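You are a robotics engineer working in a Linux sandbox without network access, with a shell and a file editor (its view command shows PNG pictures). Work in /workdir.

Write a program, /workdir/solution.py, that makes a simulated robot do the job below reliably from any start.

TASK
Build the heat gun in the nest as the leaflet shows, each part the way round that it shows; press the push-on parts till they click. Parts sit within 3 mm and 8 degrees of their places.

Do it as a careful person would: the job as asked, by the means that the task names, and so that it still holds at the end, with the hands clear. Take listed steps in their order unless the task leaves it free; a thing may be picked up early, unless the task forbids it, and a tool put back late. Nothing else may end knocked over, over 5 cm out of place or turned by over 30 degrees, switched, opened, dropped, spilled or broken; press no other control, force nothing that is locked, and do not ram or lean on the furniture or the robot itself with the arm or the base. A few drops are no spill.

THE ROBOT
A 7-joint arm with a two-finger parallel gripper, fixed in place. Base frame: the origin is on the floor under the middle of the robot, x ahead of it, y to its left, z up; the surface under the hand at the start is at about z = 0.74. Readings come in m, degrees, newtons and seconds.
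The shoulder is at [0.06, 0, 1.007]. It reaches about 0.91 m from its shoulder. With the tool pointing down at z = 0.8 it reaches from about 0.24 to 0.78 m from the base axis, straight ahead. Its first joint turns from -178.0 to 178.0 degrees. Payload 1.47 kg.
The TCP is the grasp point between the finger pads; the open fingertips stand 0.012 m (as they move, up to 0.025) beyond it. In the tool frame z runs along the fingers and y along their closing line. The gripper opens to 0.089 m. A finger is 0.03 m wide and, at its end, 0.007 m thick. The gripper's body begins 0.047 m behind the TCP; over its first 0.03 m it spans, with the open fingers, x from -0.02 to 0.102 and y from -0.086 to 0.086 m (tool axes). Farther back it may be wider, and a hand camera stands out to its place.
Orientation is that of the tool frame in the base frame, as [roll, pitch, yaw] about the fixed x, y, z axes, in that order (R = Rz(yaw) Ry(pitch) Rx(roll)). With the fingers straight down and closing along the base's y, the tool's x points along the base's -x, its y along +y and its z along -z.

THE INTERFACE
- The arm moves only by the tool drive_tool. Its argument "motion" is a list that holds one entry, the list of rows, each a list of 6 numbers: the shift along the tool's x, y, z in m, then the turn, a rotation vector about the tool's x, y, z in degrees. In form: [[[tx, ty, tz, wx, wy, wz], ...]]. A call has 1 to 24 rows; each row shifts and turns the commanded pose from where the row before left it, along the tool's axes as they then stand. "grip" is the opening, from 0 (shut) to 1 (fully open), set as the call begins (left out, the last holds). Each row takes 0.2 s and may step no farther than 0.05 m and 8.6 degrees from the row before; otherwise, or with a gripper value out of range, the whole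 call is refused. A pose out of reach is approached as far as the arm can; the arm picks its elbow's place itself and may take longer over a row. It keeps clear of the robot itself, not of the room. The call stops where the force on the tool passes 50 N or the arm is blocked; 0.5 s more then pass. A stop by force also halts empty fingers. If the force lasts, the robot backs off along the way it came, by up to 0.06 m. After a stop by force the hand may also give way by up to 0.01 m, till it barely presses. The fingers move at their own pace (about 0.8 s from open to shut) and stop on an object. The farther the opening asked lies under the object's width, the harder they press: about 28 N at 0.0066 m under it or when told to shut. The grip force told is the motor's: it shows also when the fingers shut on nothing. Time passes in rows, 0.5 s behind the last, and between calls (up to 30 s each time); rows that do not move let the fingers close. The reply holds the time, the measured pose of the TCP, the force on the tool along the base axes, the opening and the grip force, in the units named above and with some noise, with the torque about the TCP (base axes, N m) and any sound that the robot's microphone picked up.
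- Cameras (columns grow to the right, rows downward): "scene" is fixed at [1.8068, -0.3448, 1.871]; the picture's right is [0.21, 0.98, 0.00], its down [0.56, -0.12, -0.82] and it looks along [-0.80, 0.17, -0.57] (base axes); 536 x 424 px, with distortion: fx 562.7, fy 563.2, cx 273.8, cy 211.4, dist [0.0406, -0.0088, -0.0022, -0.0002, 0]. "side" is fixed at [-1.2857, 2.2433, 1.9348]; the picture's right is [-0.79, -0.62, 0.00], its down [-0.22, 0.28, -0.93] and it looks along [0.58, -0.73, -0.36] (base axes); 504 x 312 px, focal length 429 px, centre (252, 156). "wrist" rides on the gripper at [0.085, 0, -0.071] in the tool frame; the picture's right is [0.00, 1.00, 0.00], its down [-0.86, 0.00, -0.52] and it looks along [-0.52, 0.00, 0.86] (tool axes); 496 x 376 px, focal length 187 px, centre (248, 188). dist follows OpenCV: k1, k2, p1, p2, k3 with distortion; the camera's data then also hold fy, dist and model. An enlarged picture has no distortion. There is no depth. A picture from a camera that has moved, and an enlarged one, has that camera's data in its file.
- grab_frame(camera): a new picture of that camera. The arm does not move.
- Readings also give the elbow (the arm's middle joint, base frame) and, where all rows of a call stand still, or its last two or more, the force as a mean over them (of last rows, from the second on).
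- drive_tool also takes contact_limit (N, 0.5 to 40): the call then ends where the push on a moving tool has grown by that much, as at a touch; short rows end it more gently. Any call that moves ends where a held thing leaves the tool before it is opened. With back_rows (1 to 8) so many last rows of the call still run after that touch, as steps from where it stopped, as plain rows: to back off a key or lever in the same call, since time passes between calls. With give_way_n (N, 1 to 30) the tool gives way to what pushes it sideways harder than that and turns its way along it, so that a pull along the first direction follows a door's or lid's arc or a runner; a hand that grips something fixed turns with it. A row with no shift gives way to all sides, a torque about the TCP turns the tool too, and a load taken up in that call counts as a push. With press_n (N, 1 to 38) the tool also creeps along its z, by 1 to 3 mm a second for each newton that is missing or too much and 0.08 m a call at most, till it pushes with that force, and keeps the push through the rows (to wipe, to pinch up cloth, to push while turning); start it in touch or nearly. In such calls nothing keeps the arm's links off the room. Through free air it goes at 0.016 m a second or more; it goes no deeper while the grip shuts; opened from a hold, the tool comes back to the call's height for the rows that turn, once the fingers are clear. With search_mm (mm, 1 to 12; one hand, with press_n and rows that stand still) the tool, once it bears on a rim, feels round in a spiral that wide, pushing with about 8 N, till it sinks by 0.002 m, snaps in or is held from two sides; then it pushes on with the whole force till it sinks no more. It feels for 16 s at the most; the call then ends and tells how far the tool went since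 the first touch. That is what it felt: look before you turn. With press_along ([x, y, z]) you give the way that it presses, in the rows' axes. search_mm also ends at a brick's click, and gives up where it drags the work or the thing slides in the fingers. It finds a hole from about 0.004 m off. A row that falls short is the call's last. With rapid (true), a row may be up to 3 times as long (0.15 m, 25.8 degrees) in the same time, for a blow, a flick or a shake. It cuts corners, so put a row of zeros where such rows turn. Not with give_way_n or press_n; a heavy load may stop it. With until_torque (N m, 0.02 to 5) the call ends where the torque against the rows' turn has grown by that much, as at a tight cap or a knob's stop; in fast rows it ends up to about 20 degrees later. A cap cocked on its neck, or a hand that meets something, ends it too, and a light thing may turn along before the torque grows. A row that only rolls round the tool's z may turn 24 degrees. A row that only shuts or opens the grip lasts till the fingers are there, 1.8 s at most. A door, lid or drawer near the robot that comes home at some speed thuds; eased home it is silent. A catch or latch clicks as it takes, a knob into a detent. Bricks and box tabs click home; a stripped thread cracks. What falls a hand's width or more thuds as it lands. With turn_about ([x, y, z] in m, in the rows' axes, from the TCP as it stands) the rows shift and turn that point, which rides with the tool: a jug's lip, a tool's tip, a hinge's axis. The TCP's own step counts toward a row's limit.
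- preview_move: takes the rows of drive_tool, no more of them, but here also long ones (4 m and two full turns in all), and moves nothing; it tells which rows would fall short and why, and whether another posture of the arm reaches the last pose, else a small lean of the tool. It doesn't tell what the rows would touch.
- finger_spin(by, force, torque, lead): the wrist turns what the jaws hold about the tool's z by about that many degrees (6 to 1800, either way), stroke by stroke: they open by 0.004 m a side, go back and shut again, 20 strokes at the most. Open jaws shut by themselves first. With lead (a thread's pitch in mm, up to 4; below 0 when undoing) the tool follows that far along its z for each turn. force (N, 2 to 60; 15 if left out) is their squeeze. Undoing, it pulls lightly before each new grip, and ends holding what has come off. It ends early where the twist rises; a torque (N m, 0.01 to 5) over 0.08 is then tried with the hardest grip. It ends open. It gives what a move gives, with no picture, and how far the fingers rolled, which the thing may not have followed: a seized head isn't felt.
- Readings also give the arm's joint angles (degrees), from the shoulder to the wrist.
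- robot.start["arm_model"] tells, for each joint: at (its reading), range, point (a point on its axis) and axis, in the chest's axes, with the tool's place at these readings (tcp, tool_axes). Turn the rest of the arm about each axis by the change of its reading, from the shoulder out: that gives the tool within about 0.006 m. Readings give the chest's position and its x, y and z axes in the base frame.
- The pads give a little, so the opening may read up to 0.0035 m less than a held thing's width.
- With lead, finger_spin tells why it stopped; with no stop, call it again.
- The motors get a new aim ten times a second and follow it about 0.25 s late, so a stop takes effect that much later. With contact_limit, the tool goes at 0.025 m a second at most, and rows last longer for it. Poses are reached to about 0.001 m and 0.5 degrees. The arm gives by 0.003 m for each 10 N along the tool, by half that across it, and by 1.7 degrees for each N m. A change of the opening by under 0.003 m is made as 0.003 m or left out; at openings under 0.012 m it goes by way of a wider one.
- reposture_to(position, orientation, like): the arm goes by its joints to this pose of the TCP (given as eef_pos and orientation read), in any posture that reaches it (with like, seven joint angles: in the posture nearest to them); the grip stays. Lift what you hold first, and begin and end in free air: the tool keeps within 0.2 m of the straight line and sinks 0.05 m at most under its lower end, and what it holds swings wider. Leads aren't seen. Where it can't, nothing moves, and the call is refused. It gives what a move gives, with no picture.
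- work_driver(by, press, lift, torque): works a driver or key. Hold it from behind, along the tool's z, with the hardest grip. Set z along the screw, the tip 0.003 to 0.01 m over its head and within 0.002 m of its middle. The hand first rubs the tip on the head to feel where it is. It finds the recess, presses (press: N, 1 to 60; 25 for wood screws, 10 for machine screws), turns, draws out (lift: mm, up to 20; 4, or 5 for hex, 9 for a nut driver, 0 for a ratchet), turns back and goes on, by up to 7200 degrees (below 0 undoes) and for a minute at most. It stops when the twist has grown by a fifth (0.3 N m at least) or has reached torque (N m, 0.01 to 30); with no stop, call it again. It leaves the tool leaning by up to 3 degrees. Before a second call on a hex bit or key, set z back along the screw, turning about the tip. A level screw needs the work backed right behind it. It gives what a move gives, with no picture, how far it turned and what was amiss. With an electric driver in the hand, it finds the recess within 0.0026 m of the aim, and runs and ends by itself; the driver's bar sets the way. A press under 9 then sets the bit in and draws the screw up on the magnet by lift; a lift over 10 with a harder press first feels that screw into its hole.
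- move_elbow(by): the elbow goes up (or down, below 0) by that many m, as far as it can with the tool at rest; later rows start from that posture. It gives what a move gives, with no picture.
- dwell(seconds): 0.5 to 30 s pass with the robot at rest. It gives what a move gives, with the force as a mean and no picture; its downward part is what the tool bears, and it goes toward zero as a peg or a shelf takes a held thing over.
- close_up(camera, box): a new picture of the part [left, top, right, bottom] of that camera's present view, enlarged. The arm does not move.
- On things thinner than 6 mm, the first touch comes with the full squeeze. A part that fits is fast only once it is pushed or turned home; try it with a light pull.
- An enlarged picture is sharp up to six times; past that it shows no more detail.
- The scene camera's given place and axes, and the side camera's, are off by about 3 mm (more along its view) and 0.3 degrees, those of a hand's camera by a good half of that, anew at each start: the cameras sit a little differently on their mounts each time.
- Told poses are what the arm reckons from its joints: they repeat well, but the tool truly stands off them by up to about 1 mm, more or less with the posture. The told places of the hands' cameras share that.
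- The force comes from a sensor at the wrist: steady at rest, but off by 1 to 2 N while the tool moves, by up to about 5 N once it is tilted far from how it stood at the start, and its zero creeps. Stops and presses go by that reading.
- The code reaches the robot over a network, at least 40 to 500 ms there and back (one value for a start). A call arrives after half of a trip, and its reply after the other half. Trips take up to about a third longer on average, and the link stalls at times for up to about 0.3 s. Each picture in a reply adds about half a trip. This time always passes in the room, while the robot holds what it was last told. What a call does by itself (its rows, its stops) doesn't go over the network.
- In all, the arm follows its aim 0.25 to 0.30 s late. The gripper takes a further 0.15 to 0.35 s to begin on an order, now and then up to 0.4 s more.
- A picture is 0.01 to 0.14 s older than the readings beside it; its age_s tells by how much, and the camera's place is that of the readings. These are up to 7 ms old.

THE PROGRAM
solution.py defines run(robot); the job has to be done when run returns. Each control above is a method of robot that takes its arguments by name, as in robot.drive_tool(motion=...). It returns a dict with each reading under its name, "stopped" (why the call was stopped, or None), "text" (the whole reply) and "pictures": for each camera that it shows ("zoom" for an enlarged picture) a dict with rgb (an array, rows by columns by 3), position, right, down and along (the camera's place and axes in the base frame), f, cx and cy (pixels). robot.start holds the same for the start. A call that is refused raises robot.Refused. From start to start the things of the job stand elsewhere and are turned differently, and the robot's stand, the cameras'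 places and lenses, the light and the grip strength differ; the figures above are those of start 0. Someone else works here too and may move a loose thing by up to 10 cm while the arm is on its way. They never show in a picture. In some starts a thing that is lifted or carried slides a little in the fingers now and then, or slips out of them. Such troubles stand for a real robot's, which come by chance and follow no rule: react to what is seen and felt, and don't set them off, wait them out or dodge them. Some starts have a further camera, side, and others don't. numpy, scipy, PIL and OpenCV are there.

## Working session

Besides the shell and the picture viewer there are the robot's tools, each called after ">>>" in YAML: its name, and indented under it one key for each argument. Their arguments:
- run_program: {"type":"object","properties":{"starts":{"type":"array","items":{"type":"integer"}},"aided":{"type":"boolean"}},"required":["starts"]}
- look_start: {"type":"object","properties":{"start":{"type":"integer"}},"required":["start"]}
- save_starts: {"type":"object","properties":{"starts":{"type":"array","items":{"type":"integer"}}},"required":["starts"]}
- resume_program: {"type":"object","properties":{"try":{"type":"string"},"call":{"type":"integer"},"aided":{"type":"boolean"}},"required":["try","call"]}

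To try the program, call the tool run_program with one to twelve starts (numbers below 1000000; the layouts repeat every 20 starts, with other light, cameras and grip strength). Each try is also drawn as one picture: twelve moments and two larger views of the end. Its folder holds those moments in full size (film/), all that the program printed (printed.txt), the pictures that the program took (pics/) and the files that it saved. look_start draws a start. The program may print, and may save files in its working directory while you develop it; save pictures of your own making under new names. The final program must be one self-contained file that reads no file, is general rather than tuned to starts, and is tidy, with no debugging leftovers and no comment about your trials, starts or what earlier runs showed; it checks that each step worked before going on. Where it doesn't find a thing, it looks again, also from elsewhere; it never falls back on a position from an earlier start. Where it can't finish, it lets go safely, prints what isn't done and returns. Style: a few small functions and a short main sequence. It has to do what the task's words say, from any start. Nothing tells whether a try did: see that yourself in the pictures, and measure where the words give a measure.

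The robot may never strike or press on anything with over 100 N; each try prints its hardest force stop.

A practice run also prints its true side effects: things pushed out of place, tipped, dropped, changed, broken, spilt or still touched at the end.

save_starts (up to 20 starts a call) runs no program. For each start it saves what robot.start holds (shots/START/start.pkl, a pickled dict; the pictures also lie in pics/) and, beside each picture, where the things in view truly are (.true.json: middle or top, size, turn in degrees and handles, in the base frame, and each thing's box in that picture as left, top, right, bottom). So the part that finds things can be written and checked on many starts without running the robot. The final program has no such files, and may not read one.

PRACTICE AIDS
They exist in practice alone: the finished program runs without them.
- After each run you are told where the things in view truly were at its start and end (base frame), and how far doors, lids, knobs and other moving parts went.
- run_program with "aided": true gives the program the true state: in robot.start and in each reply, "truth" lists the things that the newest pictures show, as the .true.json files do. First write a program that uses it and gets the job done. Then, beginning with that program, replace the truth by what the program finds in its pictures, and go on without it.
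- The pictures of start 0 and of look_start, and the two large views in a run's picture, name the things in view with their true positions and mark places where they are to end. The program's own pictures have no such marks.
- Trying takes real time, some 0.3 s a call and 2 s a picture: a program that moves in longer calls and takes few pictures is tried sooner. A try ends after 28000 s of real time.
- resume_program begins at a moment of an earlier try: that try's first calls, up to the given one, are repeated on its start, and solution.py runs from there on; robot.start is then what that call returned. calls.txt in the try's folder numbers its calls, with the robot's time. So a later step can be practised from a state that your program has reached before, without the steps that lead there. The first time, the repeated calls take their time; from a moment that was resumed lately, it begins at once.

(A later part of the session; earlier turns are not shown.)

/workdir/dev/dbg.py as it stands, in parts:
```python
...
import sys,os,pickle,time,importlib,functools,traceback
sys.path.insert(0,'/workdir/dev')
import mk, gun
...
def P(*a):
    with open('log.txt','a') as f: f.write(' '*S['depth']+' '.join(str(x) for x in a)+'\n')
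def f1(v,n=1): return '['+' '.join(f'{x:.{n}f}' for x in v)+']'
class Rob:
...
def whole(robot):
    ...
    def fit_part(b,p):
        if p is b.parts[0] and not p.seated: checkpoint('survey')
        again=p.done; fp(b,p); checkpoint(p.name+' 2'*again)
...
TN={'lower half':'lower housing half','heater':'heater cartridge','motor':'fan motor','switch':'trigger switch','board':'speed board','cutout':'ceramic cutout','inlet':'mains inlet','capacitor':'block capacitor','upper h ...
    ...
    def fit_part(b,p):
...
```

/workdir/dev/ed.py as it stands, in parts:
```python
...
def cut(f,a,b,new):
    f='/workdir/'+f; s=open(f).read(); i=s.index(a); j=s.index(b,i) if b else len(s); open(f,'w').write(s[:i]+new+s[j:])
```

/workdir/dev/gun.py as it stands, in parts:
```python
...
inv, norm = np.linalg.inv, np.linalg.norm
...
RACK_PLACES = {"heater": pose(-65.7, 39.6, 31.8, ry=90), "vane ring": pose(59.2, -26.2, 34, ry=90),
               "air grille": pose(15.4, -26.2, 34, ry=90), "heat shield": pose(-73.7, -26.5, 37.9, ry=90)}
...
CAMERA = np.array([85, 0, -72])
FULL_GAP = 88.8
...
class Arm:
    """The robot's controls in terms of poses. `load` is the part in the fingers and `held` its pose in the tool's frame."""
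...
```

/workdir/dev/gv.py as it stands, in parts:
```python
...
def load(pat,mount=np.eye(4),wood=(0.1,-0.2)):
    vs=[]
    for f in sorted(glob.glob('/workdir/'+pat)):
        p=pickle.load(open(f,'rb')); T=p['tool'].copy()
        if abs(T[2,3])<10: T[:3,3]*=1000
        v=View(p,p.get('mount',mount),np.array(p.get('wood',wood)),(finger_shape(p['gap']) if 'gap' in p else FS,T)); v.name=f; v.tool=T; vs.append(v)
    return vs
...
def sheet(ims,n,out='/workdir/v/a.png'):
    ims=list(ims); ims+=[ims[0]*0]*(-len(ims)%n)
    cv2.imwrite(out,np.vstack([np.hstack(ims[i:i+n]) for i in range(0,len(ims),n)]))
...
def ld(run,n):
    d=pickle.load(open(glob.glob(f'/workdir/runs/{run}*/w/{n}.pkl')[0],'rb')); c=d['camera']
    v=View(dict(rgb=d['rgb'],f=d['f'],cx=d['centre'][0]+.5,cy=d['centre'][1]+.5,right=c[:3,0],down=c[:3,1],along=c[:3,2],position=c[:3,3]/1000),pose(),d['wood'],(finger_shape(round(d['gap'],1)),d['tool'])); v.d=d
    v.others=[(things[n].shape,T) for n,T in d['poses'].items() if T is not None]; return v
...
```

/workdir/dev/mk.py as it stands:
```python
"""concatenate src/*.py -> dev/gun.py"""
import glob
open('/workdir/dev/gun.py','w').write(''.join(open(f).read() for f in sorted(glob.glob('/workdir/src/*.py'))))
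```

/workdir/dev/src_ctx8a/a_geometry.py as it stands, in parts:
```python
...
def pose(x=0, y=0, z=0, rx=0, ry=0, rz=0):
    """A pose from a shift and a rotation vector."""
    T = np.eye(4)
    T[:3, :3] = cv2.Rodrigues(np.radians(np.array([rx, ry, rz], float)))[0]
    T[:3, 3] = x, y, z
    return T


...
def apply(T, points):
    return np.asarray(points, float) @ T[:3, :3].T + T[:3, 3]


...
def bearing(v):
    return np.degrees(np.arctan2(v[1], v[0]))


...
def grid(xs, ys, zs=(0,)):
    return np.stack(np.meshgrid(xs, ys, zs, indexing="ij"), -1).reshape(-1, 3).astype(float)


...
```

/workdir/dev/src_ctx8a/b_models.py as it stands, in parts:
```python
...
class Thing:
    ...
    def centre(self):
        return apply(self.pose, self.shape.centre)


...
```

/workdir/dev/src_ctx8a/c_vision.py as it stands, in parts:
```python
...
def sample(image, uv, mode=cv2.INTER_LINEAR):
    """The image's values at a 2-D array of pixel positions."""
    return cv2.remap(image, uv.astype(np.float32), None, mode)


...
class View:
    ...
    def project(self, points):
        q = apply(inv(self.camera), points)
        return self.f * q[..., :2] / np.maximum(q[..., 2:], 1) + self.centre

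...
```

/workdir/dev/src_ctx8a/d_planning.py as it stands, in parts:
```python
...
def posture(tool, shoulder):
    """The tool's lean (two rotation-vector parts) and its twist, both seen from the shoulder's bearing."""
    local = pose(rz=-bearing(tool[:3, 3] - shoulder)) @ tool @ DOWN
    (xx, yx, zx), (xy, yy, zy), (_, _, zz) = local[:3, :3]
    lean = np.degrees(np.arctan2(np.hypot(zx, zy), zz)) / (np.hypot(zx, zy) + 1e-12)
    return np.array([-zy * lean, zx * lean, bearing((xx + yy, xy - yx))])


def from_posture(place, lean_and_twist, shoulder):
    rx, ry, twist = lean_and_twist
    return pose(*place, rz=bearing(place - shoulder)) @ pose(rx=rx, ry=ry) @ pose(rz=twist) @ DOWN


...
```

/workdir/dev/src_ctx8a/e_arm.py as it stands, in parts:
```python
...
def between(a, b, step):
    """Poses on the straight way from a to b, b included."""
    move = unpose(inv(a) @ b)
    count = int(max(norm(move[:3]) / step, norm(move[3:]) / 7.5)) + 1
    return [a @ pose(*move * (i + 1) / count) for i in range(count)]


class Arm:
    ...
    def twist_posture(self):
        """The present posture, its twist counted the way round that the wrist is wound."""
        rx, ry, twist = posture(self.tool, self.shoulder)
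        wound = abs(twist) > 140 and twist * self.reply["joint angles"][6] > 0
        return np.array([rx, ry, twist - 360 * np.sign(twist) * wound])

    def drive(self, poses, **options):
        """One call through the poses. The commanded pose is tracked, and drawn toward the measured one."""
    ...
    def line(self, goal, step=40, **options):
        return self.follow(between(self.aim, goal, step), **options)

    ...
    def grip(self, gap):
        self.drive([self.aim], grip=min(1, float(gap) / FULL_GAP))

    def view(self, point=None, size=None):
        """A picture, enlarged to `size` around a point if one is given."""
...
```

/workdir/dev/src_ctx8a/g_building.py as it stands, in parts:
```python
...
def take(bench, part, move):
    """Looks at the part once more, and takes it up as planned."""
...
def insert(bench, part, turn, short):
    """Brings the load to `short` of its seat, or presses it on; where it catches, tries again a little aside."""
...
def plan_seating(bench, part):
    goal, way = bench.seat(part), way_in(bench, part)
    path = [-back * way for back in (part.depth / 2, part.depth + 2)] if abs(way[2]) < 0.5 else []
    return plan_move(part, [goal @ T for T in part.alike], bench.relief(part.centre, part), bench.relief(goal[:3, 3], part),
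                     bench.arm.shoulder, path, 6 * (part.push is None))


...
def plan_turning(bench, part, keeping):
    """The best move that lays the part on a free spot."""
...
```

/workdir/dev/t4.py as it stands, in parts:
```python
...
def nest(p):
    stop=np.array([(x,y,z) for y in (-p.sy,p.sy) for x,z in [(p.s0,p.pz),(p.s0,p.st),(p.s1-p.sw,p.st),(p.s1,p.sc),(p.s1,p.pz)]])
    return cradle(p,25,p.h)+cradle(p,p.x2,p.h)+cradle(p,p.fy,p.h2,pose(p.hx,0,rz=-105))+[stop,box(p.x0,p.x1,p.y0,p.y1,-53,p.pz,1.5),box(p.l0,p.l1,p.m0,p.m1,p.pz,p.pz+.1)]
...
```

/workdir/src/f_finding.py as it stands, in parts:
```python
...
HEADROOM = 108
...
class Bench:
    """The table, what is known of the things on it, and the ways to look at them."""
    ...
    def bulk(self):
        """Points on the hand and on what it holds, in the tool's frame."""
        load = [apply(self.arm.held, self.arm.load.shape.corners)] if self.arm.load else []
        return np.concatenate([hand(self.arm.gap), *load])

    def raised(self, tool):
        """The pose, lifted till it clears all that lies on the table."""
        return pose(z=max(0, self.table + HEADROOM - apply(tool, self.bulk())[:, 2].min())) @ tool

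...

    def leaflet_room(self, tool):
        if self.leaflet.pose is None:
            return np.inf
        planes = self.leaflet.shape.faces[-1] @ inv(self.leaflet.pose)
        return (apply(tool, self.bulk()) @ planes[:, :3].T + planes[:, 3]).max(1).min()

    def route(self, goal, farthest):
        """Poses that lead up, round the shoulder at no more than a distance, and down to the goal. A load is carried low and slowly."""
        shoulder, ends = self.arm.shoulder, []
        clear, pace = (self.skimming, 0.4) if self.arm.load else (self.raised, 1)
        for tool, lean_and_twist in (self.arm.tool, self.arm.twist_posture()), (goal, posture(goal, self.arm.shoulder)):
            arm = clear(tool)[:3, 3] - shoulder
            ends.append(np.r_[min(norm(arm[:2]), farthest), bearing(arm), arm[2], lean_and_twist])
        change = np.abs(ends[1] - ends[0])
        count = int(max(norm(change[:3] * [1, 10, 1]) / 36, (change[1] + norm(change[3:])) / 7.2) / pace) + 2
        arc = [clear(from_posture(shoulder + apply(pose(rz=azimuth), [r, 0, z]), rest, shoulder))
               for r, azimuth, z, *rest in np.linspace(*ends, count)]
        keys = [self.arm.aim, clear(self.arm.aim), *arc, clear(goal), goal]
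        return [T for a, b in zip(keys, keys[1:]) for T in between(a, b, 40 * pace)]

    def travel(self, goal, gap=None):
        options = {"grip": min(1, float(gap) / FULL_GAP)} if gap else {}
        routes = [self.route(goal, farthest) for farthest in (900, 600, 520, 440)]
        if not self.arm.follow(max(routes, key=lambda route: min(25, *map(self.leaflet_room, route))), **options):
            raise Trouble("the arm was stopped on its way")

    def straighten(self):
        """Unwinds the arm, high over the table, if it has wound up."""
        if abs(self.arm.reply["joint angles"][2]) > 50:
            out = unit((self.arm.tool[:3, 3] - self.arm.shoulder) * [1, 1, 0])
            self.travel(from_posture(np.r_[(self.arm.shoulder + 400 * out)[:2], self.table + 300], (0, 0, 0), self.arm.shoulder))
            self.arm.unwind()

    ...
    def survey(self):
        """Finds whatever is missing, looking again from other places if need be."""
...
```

```bash
cd /workdir; cat > /tmp/e.py <<'E'
import sys; sys.path.insert(0,'/workdir/dev')
from ed import *
cut('src/f_finding.py','    def raised(','    def leaflet_room','''    def skyline(self, points):
        """How high things may stand near these points. A loose one may have been moved by 10 cm."""
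        height = self.table
        for thing in self.things.values():
            if thing.pose is not None and thing not in (self.arm.load, self.leaflet):
                loose = thing in self.parts and not thing.seated and thing.name not in RACK_PLACES
                near = norm(points[:, :2] - thing.centre[:2], axis=1) < thing.shape.radius + (100 if loose else 30)
                height = np.maximum(height, near * apply(thing.pose, thing.shape.corners)[:, 2].max())
        return height

    def raised(self, tool, barely=False):
        """The pose, lifted till it clears all that lies on the table."""
        points = apply(tool, self.bulk())
        floor = self.skyline(points) + 14 if barely else self.table + HEADROOM
        return pose(z=max(0, (floor - points[:, 2]).max())) @ tool

''')
cut('src/f_finding.py','    def route(','    def travel','''    def route(self, goal, farthest):
        """Poses that lead up, round the shoulder at no more than a distance, and down to the goal. A load is carried low and slowly."""
        shoulder, laden, ends = self.arm.shoulder, self.arm.load is not None, []
        pace = 0.4 if laden else 1
        for tool, lean_and_twist in (self.arm.tool, self.arm.twist_posture()), (goal, posture(goal, self.arm.shoulder)):
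            arm = tool[:3, 3] - shoulder
            level = min(self.arm.tool[2, 3], goal[2, 3]) if laden else self.raised(tool)[2, 3]
            ends.append(np.r_[min(norm(arm[:2]), farthest), bearing(arm), level - shoulder[2], lean_and_twist])
        change = np.abs(ends[1] - ends[0])
        count = int(max(norm(change[:3] * [1, 10, 1]) / 36, (change[1] + norm(change[3:])) / 7.2) / pace) + 2
        arc = [from_posture(shoulder + apply(pose(rz=azimuth), [r, 0, z]), rest, shoulder) for r, azimuth, z, *rest in np.linspace(*ends, count)]
        keys = [self.arm.aim, *[self.raised(T, barely=laden) for T in (self.arm.aim, *arc, goal)], goal]
        return [T for a, b in zip(keys, keys[1:]) for T in between(a, b, 40 * pace)]

''')
E
python /tmp/e.py; cat >> dev/dbg.py <<'E'

def circle(b,middle,size,h=260):
    vs=[]
    for tw in (0,120,-120):
        tool=from_posture(np.r_[middle[:2],b.table],(0,0,tw),b.arm.shoulder)
        tool=pose(*(0.33*h*tool[:3,0]+h*Z))@tool@pose(*-CAMERA)
        with suppress(gun.Trouble): b.travel(b.raised(tool),FULL_GAP)
        vs.append(b.arm.view(middle,size))
    return vs
def dropdata(robot):
    """practice only: drops parts over the nest and the rack and takes pictures of them"""
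    seed=int(abs(robot.start['eef_pos'][0]*1e4)+abs(robot.start['eef_pos'][1]*1e5))+int(time.time())%1000
    rng=np.random.default_rng(seed); last={}
    cu=robot.close_up
    class R2:
        start=robot.start; Refused=robot.Refused
        def __getattr__(s,n): return getattr(robot,n)
        def close_up(s,**k):
            r=cu(**k)
            for t in r.get('truth') or []: last[t.get('name')]=t
            return r
    def run(r):
        b=gun.Bench(gun.Arm(r)); b.survey(); k=int(rng.choice([1,2,3,4,4,5]))
        for p in b.parts[:k]: gun.fit_part(b,p)
        rest=[p for p in b.parts[k:] if p.name!='upper half']; rng.shuffle(rest)
        rest=sorted(rest[:8],key=lambda p:p.name not in RACK_PLACES); out=[]
        for p in rest:
            try:
                b.straighten(); move=gun.plan_seating(b,p)
                if move.merit<-6: move=gun.plan_turning(b,p,10)
                gun.take(b,p,move); a=b.arm
                rack=rng.random()<(.7 if p.name in RACK_PLACES else .15)
                spot=apply(b.rack.pose,[rng.uniform(-70,70),rng.uniform(-55,55),0]) if rack else apply(b.nest.pose,[rng.uniform(-15,175),rng.uniform(-180,45),0])
                T=(move.source if rack else move.goal)@inv(a.held); T=pose(*(np.r_[spot[:2],b.table]-apply(T@a.held,p.shape.centre)))@T
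                T=b.raised(T,barely=rng.random()<.6); b.travel(pose(10,10)@T)
                a.load=None; a.drive([pose(5,5)@T,T],grip=min(1,(a.gap+10)/88.8)); a.held=pose(); p.pose=None
                a.line(b.raised(pose(z=30)@a.aim)); last.pop(TN.get(p.name,p.name),None)
                wide=circle(b,np.r_[spot[:2],b.table+25],280); t=last.get(TN.get(p.name,p.name))
                close=circle(b,np.array(t['centre'])*1000+rng.normal(0,3,3),2*p.shape.radius+40,200) if t and t['centre'][2]>.7 else []
                out.append(dict(name=p.name,spot=spot,rack=rack,truth=t,wide=[v.n for v in wide],close=[v.n for v in close],table=b.table)); pickle.dump(out,open('drops.pkl','wb'))
                P('DROP',p.name,'rack' if rack else 'nest',f1(spot,0),t and (t['centre'],t['yaw'],t['tilt']))
                del b.things[p.name]; b.parts.remove(p)
            except gun.Trouble as e:
                P('SKIP',p.name,e); b.arm.load=None; b.arm.held=pose(); b.arm.grip(88); b.arm.line(b.raised(b.arm.aim))
    gun.run=run
    whole(R2())
E
cat > solution.py <<'E'
import sys; sys.path.insert(0,'/workdir/dev')
from dbg import *
def run(robot): dropdata(robot)
E
python -c "
import sys; sys.path.insert(0,'/workdir/dev')
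import dbg"
```

```text
(no output)
```

>>> run_program:
  starts: [19,41,43,45,46,48,50,53]
  aided: true

```text
start 19: the program ran to its end; ended at 1129 s after 450 calls; force stops 0; side effects: none; picture: runs/041_start19/film.png
truly, at the start (base frame, m): lower housing half middle [0.467, -0.098, 0.758], turned -91.0 degrees; air grille middle [0.648, -0.291, 0.774], turned 1.0 degrees; vane ring middle [0.648, -0.335, 0.774], turned -2.0 degrees; heater cartridge middle [0.714, -0.274, 0.772], turned -5.0 degrees; fan motor middle [0.847, -0.172, 0.767], turned -49.0 degrees; ceramic cutout middle [0.448, 0.299, 0.754], turned -7.0 degrees; trigger switch middle [0.418, 0.456, 0.754], turned -24.0 degrees; speed board middle [0.705, 0.24, 0.754], turned -116.0 degrees; block capacitor middle [0.495, 0.436, 0.754], turned 41.0 degrees; mains inlet middle [0.618, 0.273, 0.755], turned -164.0 degrees; trigger middle [0.507, 0.328, 0.751], turned -131.0 degrees; fan wheel middle [0.668, -0.054, 0.748], turned -136.0 degrees; upper housing half middle [0.714, 0.484, 0.759], turned 96.0 degrees; heat shield middle [0.648, -0.224, 0.778], turned -90.0 degrees; spot nozzle middle [0.546, -0.343, 0.755], turned 133.0 degrees; grip pad middle [0.425, -0.302, 0.745], turned -111.0 degrees
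truly, at the end (base frame, m): lower housing half middle [0.546, 0.103, 0.783], turned -91.0 degrees; air grille middle [0.758, -0.251, 0.748], turned 135.0 degrees; vane ring middle [0.617, 0.098, 0.793], turned 179.0 degrees; heater cartridge middle [0.615, 0.02, 0.794], turned -1.0 degrees; fan motor middle [0.617, 0.134, 0.793], turned -1.0 degrees; ceramic cutout middle [0.448, 0.299, 0.754], turned -7.0 degrees; trigger switch middle [0.597, -0.057, 0.748], turned 161.0 degrees; speed board middle [0.705, 0.24, 0.754], turned -116.0 degrees; block capacitor middle [0.495, 0.436, 0.754], turned 41.0 degrees; mains inlet middle [0.51, 0.216, 0.767], turned -107.0 degrees; trigger middle [0.35, 0.101, 0.751], turned -159.0 degrees; fan wheel middle [0.568, 0.435, 0.748], turned -13.0 degrees; upper housing half middle [0.714, 0.484, 0.759], turned 96.0 degrees; heat shield middle [0.657, -0.176, 0.77], turned -180.0 degrees; spot nozzle middle [0.478, 0.061, 0.767], turned 160.0 degrees; heat knob middle [0.635, -0.224, 0.755], turned 176.0 degrees

start 41: the program ran to its end; ended at 1200 s after 435 calls; force stops 0; side effects: hg board on the floor; picture: runs/041_start41/film.png
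truly, at the start (base frame, m): lower housing half middle [0.343, -0.052, 0.758], turned 2.0 degrees; air grille middle [0.502, -0.233, 0.774], turned -3.0 degrees; vane ring middle [0.498, -0.277, 0.774], turned -6.0 degrees; heater cartridge middle [0.569, -0.222, 0.772], turned -10.0 degrees; fan motor middle [0.517, -0.395, 0.767], turned -123.0 degrees; ceramic cutout middle [0.292, 0.25, 0.754], turned -164.0 degrees; trigger switch middle [0.402, 0.446, 0.754], turned 118.0 degrees; speed board middle [0.368, 0.319, 0.754], turned -145.0 degrees; block capacitor middle [0.317, 0.549, 0.754], turned -23.0 degrees; mains inlet middle [0.553, 0.042, 0.755], turned -36.0 degrees; trigger middle [0.663, 0.333, 0.751], turned 5.0 degrees; fan wheel middle [0.702, -0.223, 0.748], turned -158.0 degrees; upper housing half middle [0.614, 0.534, 0.759], turned -1.0 degrees; heat shield middle [0.507, -0.166, 0.778], turned -94.0 degrees; spot nozzle middle [0.54, -0.074, 0.755], turned -149.0 degrees; grip pad middle [0.366, -0.376, 0.745], turned -153.0 degrees
truly, at the end (base frame, m): lower housing half middle [0.445, 0.153, 0.783], turned -90.0 degrees; air grille middle [0.5, -0.236, 0.774], turned 88.0 degrees; vane ring middle [0.516, 0.149, 0.793], turned 179.0 degrees; heater cartridge middle [0.515, 0.071, 0.794], turned 178.0 degrees; fan motor middle [0.516, 0.185, 0.793], turned 180.0 degrees; ceramic cutout middle [0.459, 0.128, 0.758], turned 165.0 degrees; trigger switch middle [0.392, 0.251, 0.76], turned 15.0 degrees; speed board middle [0.229, 0.385, 0.014], turned 1.0 degrees; block capacitor middle [0.317, 0.549, 0.754], turned -23.0 degrees; mains inlet middle [0.428, 0.102, 0.767], turned 75.0 degrees; trigger middle [0.434, -0.166, 0.751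], turned 174.0 degrees; fan wheel middle [0.462, -0.096, 0.748], turned -60.0 degrees; upper housing half middle [0.614, 0.534, 0.759], turned -1.0 degrees; heat shield middle [0.54, -0.212, 0.776], turned 49.0 degrees; spot nozzle middle [0.38, -0.091, 0.755], turned 85.0 degrees; grip pad middle [0.366, -0.376, 0.745], turned -153.0 degrees

start 43: the program ran to its end; ended at 1119 s after 415 calls; force stops 0; side effects: none; picture: runs/041_start43/film.png
truly, at the start (base frame, m): lower housing half middle [0.38, -0.175, 0.758], turned -96.0 degrees; air grille middle [0.595, -0.38, 0.774], turned 8.0 degrees; vane ring middle [0.6, -0.424, 0.774], turned 5.0 degrees; heater cartridge middle [0.659, -0.356, 0.772], turned 1.0 degrees; fan motor middle [0.543, -0.118, 0.767], turned -39.0 degrees; ceramic cutout middle [0.377, 0.445, 0.754], turned -146.0 degrees; trigger switch middle [0.439, 0.53, 0.754], turned -33.0 degrees; speed board middle [0.384, 0.389, 0.754], turned -167.0 degrees; block capacitor middle [0.281, 0.085, 0.754], turned 23.0 degrees; mains inlet middle [0.619, 0.163, 0.755], turned 0.0 degrees; trigger middle [0.3, 0.341, 0.751], turned -59.0 degrees; fan wheel middle [0.474, -0.403, 0.748], turned -13.0 degrees; upper housing half middle [0.552, 0.329, 0.759], turned -91.0 degrees; heat shield middle [0.588, -0.314, 0.778], turned -83.0 degrees; spot nozzle middle [0.338, -0.465, 0.755], turned -47.0 degrees; grip pad middle [0.321, -0.351, 0.745], turned 50.0 degrees
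truly, at the end (base frame, m): lower housing half middle [0.445, 0.054, 0.783], turned -90.0 degrees; air grille middle [0.595, -0.38, 0.774], turned 127.0 degrees; vane ring middle [0.516, 0.049, 0.793], turned 179.0 degrees; heater cartridge middle [0.514, -0.028, 0.794], turned 0.0 degrees; fan motor middle [0.516, 0.085, 0.793], turned 180.0 degrees; ceramic cutout middle [0.665, 0.152, 0.752], turned 1.0 degrees; trigger switch middle [0.453, 0.078, 0.796], turned 74.0 degrees; speed board middle [0.396, -0.075, 0.755], turned 176.0 degrees; block capacitor middle [0.281, 0.088, 0.754], turned 12.0 degrees; mains inlet middle [0.636, 0.082, 0.748], turned -3.0 degrees; trigger middle [0.3, 0.341, 0.751], turned -59.0 degrees; fan wheel middle [0.278, 0.05, 0.748], turned 95.0 degrees; upper housing half middle [0.552, 0.329, 0.759], turned -91.0 degrees; heat shield middle [0.588, -0.313, 0.778], turned -105.0 degrees; spot nozzle middle [0.368, -0.096, 0.755], turned -140.0 degrees; leaflet middle [0.786, 0.069, 0.873], turned -85.0 degrees

start 45: the program ran to its end; ended at 994 s after 380 calls; force stops 0; side effects: none; picture: runs/041_start45/film.png
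truly, at the start (base frame, m): lower housing half middle [0.456, 0.225, 0.758], turned -45.0 degrees; air grille middle [0.699, 0.168, 0.774], turned 45.0 degrees; vane ring middle [0.729, 0.136, 0.774], turned 42.0 degrees; heater cartridge middle [0.735, 0.225, 0.772], turned 38.0 degrees; fan motor middle [0.58, 0.45, 0.767], turned 173.0 degrees; ceramic cutout middle [0.209, 0.572, 0.754], turned 36.0 degrees; trigger switch middle [0.112, 0.462, 0.754], turned 113.0 degrees; speed board middle [0.193, 0.489, 0.754], turned -73.0 degrees; block capacitor middle [0.276, 0.551, 0.754], turned -47.0 degrees; mains inlet middle [0.256, 0.279, 0.755], turned 103.0 degrees; trigger middle [0.153, 0.381, 0.751], turned 156.0 degrees; fan wheel middle [0.841, 0.124, 0.748], turned -6.0 degrees; upper housing half middle [0.126, 0.684, 0.759], turned -54.0 degrees; heat shield middle [0.653, 0.217, 0.778], turned -46.0 degrees; spot nozzle middle [0.766, 0.404, 0.755], turned 145.0 degrees; grip pad middle [0.565, -0.014, 0.745], turned 82.0 degrees
truly, at the end (base frame, m): lower housing half middle [0.347, 0.422, 0.783], turned -46.0 degrees; air grille middle [0.7, 0.167, 0.774], turned 134.0 degrees; vane ring middle [0.399, 0.468, 0.793], turned 44.0 degrees; heater cartridge middle [0.454, 0.412, 0.794], turned 44.0 degrees; fan motor middle [0.375, 0.494, 0.793], turned -136.0 degrees; ceramic cutout middle [0.264, 0.458, 0.758], turned 96.0 degrees; trigger switch middle [0.112, 0.462, 0.754], turned 113.0 degrees; speed board middle [0.193, 0.489, 0.754], turned -73.0 degrees; block capacitor middle [0.798, 0.25, 0.746], turned -119.0 degrees; mains inlet middle [0.533, 0.566, 0.752], turned -164.0 degrees; trigger middle [0.153, 0.381, 0.751], turned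 156.0 degrees; fan wheel middle [0.313, 0.411, 0.804], turned -31.0 degrees; upper housing half middle [0.126, 0.684, 0.759], turned -54.0 degrees; heat shield middle [0.663, 0.206, 0.779], turned 87.0 degrees; spot nozzle middle [0.153, 0.636, 0.755], turned 122.0 degrees; grip pad middle [0.387, 0.415, 0.782], turned 119.0 degrees

start 46: the program ran to its end; ended at 866 s after 336 calls; force stops 0; side effects: none; picture: runs/041_start46/film.png
truly, at the start (base frame, m): lower housing half middle [0.432, -0.264, 0.758], turned -90.0 degrees; air grille middle [0.602, -0.417, 0.774], turned -7.0 degrees; vane ring middle [0.595, -0.46, 0.774], turned -11.0 degrees; heater cartridge middle [0.67, -0.411, 0.772], turned -14.0 degrees; fan motor middle [0.385, -0.399, 0.767], turned 14.0 degrees; ceramic cutout middle [0.332, 0.237, 0.754], turned 76.0 degrees; trigger switch middle [0.489, 0.13, 0.754], turned 32.0 degrees; speed board middle [0.456, 0.19, 0.754], turned 149.0 degrees; block capacitor middle [0.529, 0.113, 0.754], turned 104.0 degrees; mains inlet middle [0.662, 0.035, 0.755], turned -26.0 degrees; trigger middle [0.482, 0.47, 0.751], turned -4.0 degrees; fan wheel middle [0.645, -0.569, 0.748], turned 159.0 degrees; upper housing half middle [0.661, 0.314, 0.759], turned -43.0 degrees; heat shield middle [0.613, -0.351, 0.778], turned -98.0 degrees; heat knob middle [0.337, -0.075, 0.747], turned 131.0 degrees
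truly, at the end (base frame, m): lower housing half middle [0.495, -0.046, 0.783], turned -90.0 degrees; air grille middle [0.602, -0.417, 0.774], turned -83.0 degrees; vane ring middle [0.596, -0.46, 0.774], turned -22.0 degrees; heater cartridge middle [0.565, -0.128, 0.793], turned 180.0 degrees; fan motor middle [0.385, -0.399, 0.767], turned 14.0 degrees; ceramic cutout middle [0.534, -0.016, 0.808], turned 74.0 degrees; trigger switch middle [0.489, 0.13, 0.754], turned 32.0 degrees; speed board middle [0.485, -0.159, 0.751], turned -115.0 degrees; block capacitor middle [0.351, -0.351, 0.746], turned 66.0 degrees; mains inlet middle [0.662, 0.035, 0.755], turned -26.0 degrees; trigger middle [0.507, -0.203, 0.751], turned -116.0 degrees; fan wheel middle [0.566, 0.021, 0.79], turned 101.0 degrees; upper housing half middle [0.661, 0.314, 0.759], turned -43.0 degrees; heat shield middle [0.625, -0.368, 0.77], turned 52.0 degrees; grip pad middle [0.573, 0.097, 0.752], turned -169.0 degrees; heat knob middle [0.494, -0.033, 0.803], turned 73.0 degrees

start 48: the program ran to its end; ended at 1026 s after 359 calls; force stops 0; side effects: none; picture: runs/041_start48/film.png
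truly, at the start (base frame, m): lower housing half middle [0.367, -0.052, 0.758], turned -89.0 degrees; air grille middle [0.545, -0.232, 0.774], turned 10.0 degrees; vane ring middle [0.552, -0.275, 0.774], turned 7.0 degrees; heater cartridge middle [0.608, -0.205, 0.772], turned 3.0 degrees; fan motor middle [0.283, 0.084, 0.767], turned -104.0 degrees; ceramic cutout middle [0.425, 0.31, 0.754], turned 80.0 degrees; trigger switch middle [0.285, 0.222, 0.754], turned 89.0 degrees; speed board middle [0.601, 0.309, 0.754], turned 78.0 degrees; block capacitor middle [0.281, 0.17, 0.754], turned 129.0 degrees; mains inlet middle [0.298, 0.509, 0.755], turned 135.0 degrees; trigger middle [0.308, 0.297, 0.751], turned -97.0 degrees; upper housing half middle [0.481, 0.45, 0.759], turned -81.0 degrees; heat shield middle [0.536, -0.165, 0.778], turned -81.0 degrees; spot nozzle middle [0.551, -0.029, 0.755], turned 75.0 degrees; grip pad middle [0.303, -0.212, 0.745], turned 15.0 degrees
truly, at the end (base frame, m):

start 50: the program ran to its end; ended at 1310 s after 473 calls; force stops 0; side effects: hg grille on the floor; hg switch on the floor; picture: runs/041_start50/film.png
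truly, at the start (base frame, m): lower housing half middle [0.47, -0.177, 0.758], turned -88.0 degrees; air grille middle [0.641, -0.378, 0.774], turned 3.0 degrees; vane ring middle [0.642, -0.422, 0.774], turned 0.0 degrees; heater cartridge middle [0.706, -0.359, 0.772], turned -3.0 degrees; fan motor middle [0.671, -0.125, 0.767], turned -3.0 degrees; ceramic cutout middle [0.599, 0.241, 0.754], turned 66.0 degrees; trigger switch middle [0.427, 0.289, 0.754], turned -99.0 degrees; speed board middle [0.375, -0.025, 0.754], turned -137.0 degrees; block capacitor middle [0.74, 0.047, 0.754], turned 176.0 degrees; mains inlet middle [0.516, 0.25, 0.755], turned 106.0 degrees; trigger middle [0.678, 0.26, 0.751], turned -61.0 degrees; fan wheel middle [0.801, -0.269, 0.748], turned 178.0 degrees; upper housing half middle [0.657, 0.437, 0.759], turned 165.0 degrees; heat shield middle [0.639, -0.311, 0.778], turned -88.0 degrees; spot nozzle middle [0.49, -0.441, 0.755], turned 156.0 degrees; grip pad middle [0.379, -0.349, 0.745], turned -129.0 degrees
truly, at the end (base frame, m):

start 53: the program ran to its end; ended at 1009 s after 384 calls; force stops 0; side effects: none; picture: runs/041_start53/film.png
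truly, at the start (base frame, m): lower housing half middle [0.441, -0.157, 0.758], turned -86.0 degrees; air grille middle [0.658, -0.349, 0.774], turned -4.0 degrees; vane ring middle [0.654, -0.392, 0.774], turned -7.0 degrees; heater cartridge middle [0.725, -0.338, 0.772], turned -11.0 degrees; fan motor middle [0.415, -0.45, 0.767], turned 169.0 degrees; ceramic cutout middle [0.369, 0.243, 0.754], turned -55.0 degrees; trigger switch middle [0.48, 0.225, 0.754], turned -125.0 degrees; speed board middle [0.509, 0.287, 0.754], turned -75.0 degrees; block capacitor middle [0.524, 0.356, 0.754], turned 115.0 degrees; mains inlet middle [0.438, 0.476, 0.755], turned -36.0 degrees; trigger middle [0.316, 0.142, 0.751], turned -66.0 degrees; fan wheel middle [0.519, -0.329, 0.748], turned 0.0 degrees; upper housing half middle [0.687, 0.431, 0.759], turned 83.0 degrees; heat shield middle [0.664, -0.282, 0.778], turned -95.0 degrees; spot nozzle middle [0.655, -0.149, 0.755], turned 120.0 degrees; grip pad middle [0.422, -0.311, 0.745], turned 3.0 degrees
truly, at the end (base frame, m): lower housing half middle [0.495, 0.052, 0.783], turned -91.0 degrees; vane ring middle [0.565, 0.047, 0.793], turned 179.0 degrees; heater cartridge middle [0.563, -0.032, 0.793], turned 178.0 degrees; fan motor middle [0.566, 0.081, 0.794], turned 179.0 degrees; ceramic cutout middle [0.426, 0.09, 0.805], turned -105.0 degrees; trigger switch middle [0.48, 0.225, 0.754], turned -125.0 degrees; speed board middle [0.48, 0.329, 0.754], turned -74.0 degrees; block capacitor middle [0.565, 0.118, 0.778], turned 140.0 degrees; mains inlet middle [0.522, -0.022, 0.76], turned -135.0 degrees; trigger middle [0.316, 0.142, 0.751], turned -66.0 degrees; upper housing half middle [0.687, 0.431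, 0.759], turned 83.0 degrees; spot nozzle middle [0.444, 0.035, 0.767], turned 132.0 degrees; grip pad middle [0.438, -0.293, 0.745], turned -10.0 degrees; heat knob middle [0.333, 0.008, 0.747], turned 170.0 degrees; leaflet middle [0.85, 0.05, 0.873], turned -98.0 degrees
```

```bash
cd /workdir; for d in runs/041_start*; do echo "== $d"; grep -E "DROP|SKIP|CRASH|!! (build_in|fit|recover)|== end" $d/log.txt | cut -c1-150; done; cat > /tmp/t.py <<'E'
import sys; sys.path.insert(0,'/workdir/dev')
from gv import *
ims=[]
for f in sorted(glob.glob('/workdir/runs/041_start*/drops.pkl')):
    run=f.split('/')[-2]
    for d in pickle.load(open(f,'rb')):
        if d['close']:
            v=ld(run,d['close'][0]); im=cv2.resize(np.ascontiguousarray(v.rgb[...,::-1]),(200,152),interpolation=cv2.INTER_AREA)
            cv2.putText(im,run[9:]+' '+d['name'],(2,12),0,.4,(0,0,255),1); ims.append(im)
sheet(ims,8); print(len(ims))
E
python /tmp/t.py
```

```text
== runs/041_start19
  !! build_in the lower half is not where it was
  !! build_in the lower half is not where it was
DROP air grille rack [661 -298 740] ([0.758, -0.251, 0.748], 135.0, 12)
DROP heat shield rack [628 -211 740] ([0.649, -0.215, 0.776], 157.0, 100)
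DROP inlet nest [510 210 794] ([0.51, 0.216, 0.767], -107.0, 0)
DROP switch nest [463 66 794] ([0.597, -0.057, 0.748], 161.0, 90)
DROP fan wheel nest [474 187 794] ([0.568, 0.435, 0.748], -13.0, 180)
DROP trigger nest [586 55 795] ([0.35, 0.101, 0.751], -159.0, 90)
DROP nozzle nest [502 109 794] ([0.478, 0.061, 0.767], 160.0, 110)
DROP knob rack [631 -226 740] None
== end real 1457s cpu 318s
== runs/041_start41
  !! build_in the motor is not where it was
DROP heat shield rack [576 -230 740] ([0.582, -0.215, 0.776], 52.0, 99)
DROP board nest [503 98 796] ([0.229, 0.385, 0.014], 1.0, 0)
DROP cutout nest [435 150 795] ([0.459, 0.128, 0.758], 165.0, 90)
DROP fan wheel rack [496 -179 740] ([0.462, -0.096, 0.748], -60.0, 180)
DROP switch nest [437 193 795] ([0.392, 0.251, 0.76], 15.0, 90)
DROP inlet nest [475 80 796] ([0.428, 0.102, 0.767], 75.0, 0)
DROP knob nest [507 253 795] None
DROP trigger rack [508 -223 740] ([0.434, -0.166, 0.751], 174.0, 90)
== end real 1436s cpu 286s
== runs/041_start43
DROP knob nest [482 12 795] None
DROP board nest [380 2 795] ([0.395, -0.075, 0.755], 176.0, 95)
DROP nozzle nest [389 31 795] ([0.348, -0.027, 0.764], -11.0, 121)
DROP switch nest [443 78 795] ([0.453, 0.078, 0.796], 74.0, 36)
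DROP cutout nest [546 18 795] ([0.665, 0.152, 0.752], 1.0, 90)
DROP grip pad nest [372 -11 795] ([0.387, 0.036, 0.758], -148.0, 180)
DROP fan wheel nest [338 46 795] ([0.278, 0.05, 0.748], 95.0, 0)
DROP inlet nest [533 76 795] ([0.636, 0.082, 0.748], -3.0, 90)
== end real 1404s cpu 287s
== runs/041_start45
DROP heat shield rack [669 171 740] ([0.674, 0.191, 0.778], 125.0, 109)
SKIP air grille the fingers met something
DROP cutout nest [316 490 794] ([0.264, 0.458, 0.758], 96.0, 90)
DROP grip pad nest [404 425 794] ([0.387, 0.415, 0.782], 119.0, 56)
DROP inlet nest [404 510 794] ([0.533, 0.566, 0.752], -164.0, 90)
DROP capacitor rack [730 232 740] ([0.798, 0.25, 0.746], -119.0, 90)
DROP fan wheel nest [317 472 794] ([0.313, 0.411, 0.804], -31.0, 164)
DROP nozzle nest [293 484 794] ([0.153, 0.636, 0.755], 122.0, 110)
== end real 1311s cpu 259s
== runs/041_start46
SKIP heat shield the heat shield is not where it was
DROP grip pad nest [514 28 794] ([0.573, 0.097, 0.752], -169.0, 12)
DROP capacitor nest [549 -107 794] ([0.351, -0.351, 0.746], 66.0, 90)
DROP trigger nest [451 -118 794] ([0.507, -0.203, 0.751], -116.0, 180)
DROP fan wheel nest [547 32 794] ([0.566, 0.021, 0.79], 101.0, 88)
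DROP knob nest [471 -46 794] ([0.494, -0.033, 0.803], 73.0, 131)
DROP board nest [525 -120 794] ([0.485, -0.159, 0.751], -115.0, 99)
DROP cutout nest [528 -23 794] ([0.534, -0.016, 0.808], 74.0, 0)
== end real 1132s cpu 217s
== runs/041_start48
  !! build_in the fingers met something
SKIP air grille the air grille is not where it was
SKIP heat shield the heat shield is not where it was
DROP switch nest [524 165 796] ([0.519, 0.176, 0.788], 42.0, 141)
DROP nozzle rack [594 -254 740] ([0.623, -0.267, 0.763], 49.0, 111)
DROP trigger nest [547 108 796] ([0.621, 0.102, 0.751], -89.0, 90)
DROP fan wheel nest [558 244 796] ([0.635, 0.301, 0.751], 173.0, 9)
DROP motor rack [564 -256 740] ([0.548, -0.273, 0.776], 86.0, 48)
DROP grip pad nest [488 259 795] None
== end real 1338s cpu 281s
== runs/041_start50
  !! build_in the motor is not where it was
  !! build_in the fan wheel is not where it was
DROP air grille rack [678 -328 740] ([3.153, -1.564, 0.025], 149.0, 90)
DROP heat shield rack [683 -330 740] None
DROP nozzle nest [547 51 796] None
DROP board nest [472 68 795] None
DROP knob nest [535 154 795] None
DROP inlet nest [475 77 795] None
DROP switch nest [449 8 795] None
DROP cutout nest [537 103 795] None
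== end real 1623s cpu 362s
== runs/041_start53
  !! build_in the lower half is not where it was
SKIP heat shield the arm was stopped on its way
DROP capacitor nest [570 129 795] ([0.565, 0.118, 0.778], 140.0, 97)
DROP fan wheel rack [712 -361 740] ([0.725, -0.355, 0.786], -35.0, 87)
DROP nozzle nest [446 84 794] ([0.465, 0.067, 0.804], 7.0, 109)
DROP cutout nest [423 86 794] ([0.426, 0.09, 0.805], -105.0, 0)
DROP inlet nest [471 38 795] ([0.522, -0.022, 0.76], -135.0, 90)
SKIP grip pad the grip pad is not where it was
SKIP board the board is not where it was
== end real 1343s cpu 290s
44
```

View /workdir/v/a.png

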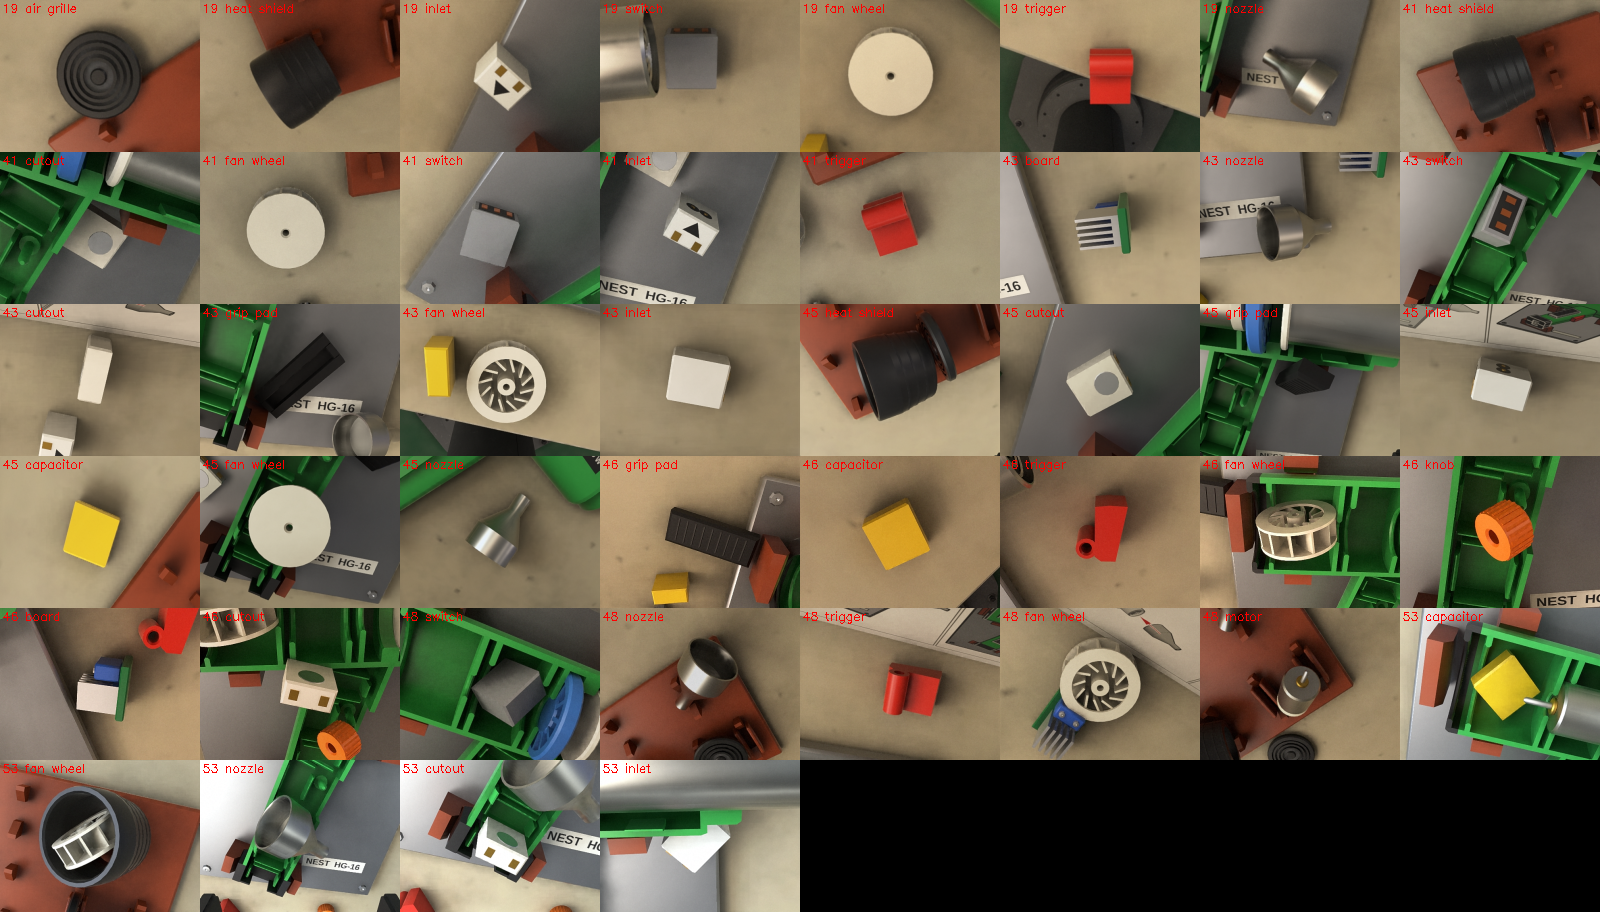

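```bash
cd /workdir; grep -E "left the tool|stopped in" runs/041*/log.txt | grep -v "as much as was asked" | sed -E 's/F\[.*\] g/g/' | cut -c1-230; echo; grep -B8 -A3 -E "build_in the fingers met" runs/041_start48/log.txt | grep -v lack | cut -c1-240; grep -A14 "DROP air grille" runs/041_start50/log.txt | grep -v lack | cut -c1-260; grep -E "plan motor|leaflet" runs/041_start19/log.txt | cut -c1-200
```

```text
runs/041_start19/log.txt:    #100 t269 24r [-13.1 -190.2 -56.4]  -> [439.1 -156.3 839.3] g31.3/0 stopped in row 5: the held thing left the tool; the commanded pose is now the measured one
runs/041_start46/log.txt:#144 t367 11r [-7.1 -7.3 -58.6]  -> [613.4 -347.1 844.9] g30.5/2 stopped in row 5: the held thing left the tool; the commanded pose is now the measured one
runs/041_start50/log.txt:    #207 t572 24r [-40.9 -95.6 -123.5]  -> [494.2 -123.8 833.9] g0.0/22 stopped in row 10: the held thing left the tool; the commanded pose is now the measured one
runs/041_start50/log.txt:    #247 t687 24r [-132.7 95.6 -68.7]  -> [753.0 -245.7 810.2] g0.4/3 stopped in row 9: the held thing left the tool; the commanded pose is now the measured one
runs/041_start53/log.txt:    #97 t273 24r [-28.7 -159.3 -60.4]  -> [412.5 -135.3 840.3] g30.4/1 stopped in row 5: the held thing left the tool; the commanded pose is now the measured one
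runs/041_start53/log.txt:#376 t992 24r [12.7 -111.9 -29.1]  -> [452.6 -279.7 780.2] g3.2/2 stopped in row 11: the held thing left the tool; the commanded pose is now the measured one

   #155 t461 3r [0.2 0.2 -0.0]  -> [553.1 -277.9 826.4] F[0.4 0.7 0.2] M[-0.12 0.10 0.00] J[-30 19 -50 51] g20.4/0 
   #156 t463 3r [-0.1 -0.2 0.2]  -> [552.6 -277.7 825.9] F[0.3 0.5 0.2] M[-0.08 0.08 0.01] J[-30 19 -50 51] g20.4/0 
   #157 t464 5r [0.1 -0.1 14.2] {'contact_limit': 6} -> [552.8 -278.1 824.0] F[-0.4 0.3 2.0] M[-0.10 0.12 -0.01] J[-29 19 -50 50] g20.4/0 stopped in row 4: the force on the tool changed by as much as was asked; the commanded pose now lies o
   !! take the fingers met something
  !! build_in the fingers met something
 > recover 
  #158 t466 1r [0.0 0.0 0.0] {'grip': 0.279} -> [552.7 -277.6 823.9] F[-0.3 0.9 1.9] M[-0.09 0.11 0.00] J[-29 19 -50 50] g24.4/0 
  #159 t467 2r [0.2 0.2 -49.1]  -> [552.6 -276.8 872.5] F[0.3 0.7 0.0] M[-0.10 0.07 0.01] J[-31 16 -48 56] g24.4/0 
DROP air grille rack [678 -328 740] ([3.153, -1.564, 0.025], 149.0, 90)
> plan_seating heat shield
 plan heat shield 0.8s merit 10.8 w57.0 spread 6.0 short 0.0 tip [192.3 0.2 -13.9] z [-0.01 -0.01 -1.00] x [1.00 0.00 -0.01] pick [-0 -0 -60] place [0 -0 -85]
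> take heat shield
 > sight heat shield
  #342 t959 13r [-57.6 79.2 67.7] {'grip': 0.777} -> [638.8 -234.0 860.6] F[0.3 0.3 0.2] M[-0.05 0.04 -0.02] J[-25 18 56 62] g69.6/0 
  #344 t961 6r [75.2 0.1 23.4]  -> [642.1 -308.9 836.9] F[0.1 0.1 0.7] M[-0.03 0.02 -0.02] J[-24 20 50 64] g69.6/0 
  fit heat shield [343, 345] [-1.58 -2.00 0.15 -0.00 -0.15 0.00] score 0.77 [0.78 0.77]
 #346 t964 4r [-1.5 2.1 9.8]  -> [639.5 -306.9 826.7] F[0.3 0.5 0.5] M[-0.08 0.04 -0.02] J[-24 20 50 62] g69.6/0 
 #347 t965 3r [0.3 -0.1 -0.2]  -> [640.2 -307.9 826.6] F[0.2 0.7 0.6] M[-0.11 0.03 -0.02] J[-24 20 50 62] g69.6/0 
 #348 t969 14r [-0.1 0.1 39.7] {'contact_limit': 6} -> [639.8 -307.8 788.5] F[0.2 0.5 0.3] M[-0.08 0.02 -0.01] J[-23 21 49 58] g69.6/0 
search leaflet 18 0.61 [899.0 99.1 837.2]
fit leaflet [16, 21, 26] [-1.28 -1.80 0.00 -0.00 -0.00 0.03] score 0.70 [0.59 0.81 0.07]
fit leaflet [16, 21, 26] [-1.28 -1.80 0.00 -0.00 -0.00 0.03] score 0.70 [0.59 0.81 0.07]
search leaflet 18 0.41 [495.6 126.0 837.2]
fit leaflet [9, 10, 14, 15] [-3.25 4.04 -0.00 0.00 0.00 1.14] score 0.09 [0.02 0.04 0.05 0.08]
fit leaflet [9, 10, 14, 15] [-4.41 5.67 -0.00 0.00 -0.00 1.52] score 0.10 [0.03 0.04 0.08 0.12]
fit leaflet [14, 15, 19, 20] [3.55 -1.56 0.00 0.00 -0.00 0.36] score 0.10 [0.09 0.10 0.01 0.19]
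fit leaflet [14, 15, 19, 20] [5.90 -5.15 -0.00 -0.00 -0.00 1.52] score 0.12 [0.06 0.10 0.02 0.18]
fit leaflet [16, 19, 20, 21] [-1.58 2.71 0.00 -0.00 -0.00 0.58] score 0.10 [0.15 0.04 0.04 0.06]
fit leaflet [16, 19, 20, 21] [-2.83 -0.15 0.00 -0.00 -0.00 0.68] score 0.13 [0.16 0.09 0.07 0.07]
   plan motor 3.7s merit 0.1 w27.6 spread 6.0 short 4.8 tip [82.6 1.3 0.6] z [0.87 0.00 -0.50] x [-0.50 -0.00 -0.87] pick [14 -27 28] place [-58 14 76]
   plan motor 0.8s merit 7.4 w27.6 spread 6.0 short 0.0 tip [406.2 -138.5 -47.5] z [-0.35 -0.36 -0.87] x [0.60 0.62 -0.50] pick [41 -44 43] place [9 29 -17]
   plan motor 4.7s merit 5.0 w27.6 spread 6.0 short 5.3 tip [78.4 1.3 -6.4] z [0.34 0.00 -0.94] x [-0.94 -0.00 -0.34] pick [6 19 -18] place [-19 4 77]
```

```bash
cd /workdir; cat > /tmp/t.py <<'E'
import sys; sys.path.insert(0,'/workdir/dev')
from gv import *
ims=[]
for run,name in (('041_start41','trigger'),('041_start19','knob')):
    d=[d for d in pickle.load(open(f'/workdir/runs/{run}/drops.pkl','rb')) if d['name']==name][0]
    for n in d['wide']:
        v=ld(run,n); R=v.d['poses']['rack']
        # rectify at z=5.5
        g=grid(np.arange(-90,90,.36),np.arange(-70,70,.36),(5.5,)).reshape(500,-1,3)
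        im=sample(v.rgb,v.project(apply(R,g.reshape(-1,3))).reshape(500,-1,2),cv2.INTER_CUBIC)
        im=np.ascontiguousarray((255*(im/255.)**.7).astype('uint8').transpose(1,0,2)[::-1,:,::-1])
        for x in range(-80,81,20): cv2.putText(im,str(x),(int((x+90)/.36)-8,385),0,.35,(255,0,0)); cv2.line(im,(int((x+90)/.36),370),(int((x+90)/.36),375),(255,0,0))
        for y in range(-60,61,20): cv2.putText(im,str(y),(0,int((70-y)/.36)+3),0,.35,(255,0,0))
        print(run,n,apply(inv(R),v.eye)); ims.append(im)
sheet(ims,3)
E
python /tmp/t.py
```

```text
041_start41 423 [ 36.61  57.39 261.32]
041_start41 425 [-80.   -35.39 260.72]
041_start41 428 [ 56.04 -90.78 260.82]
041_start19 445 [-16.35  31.93 257.57]
041_start19 447 [-130.94  -56.45  257.78]
041_start19 450 [   2.09 -111.51  258.07]
```

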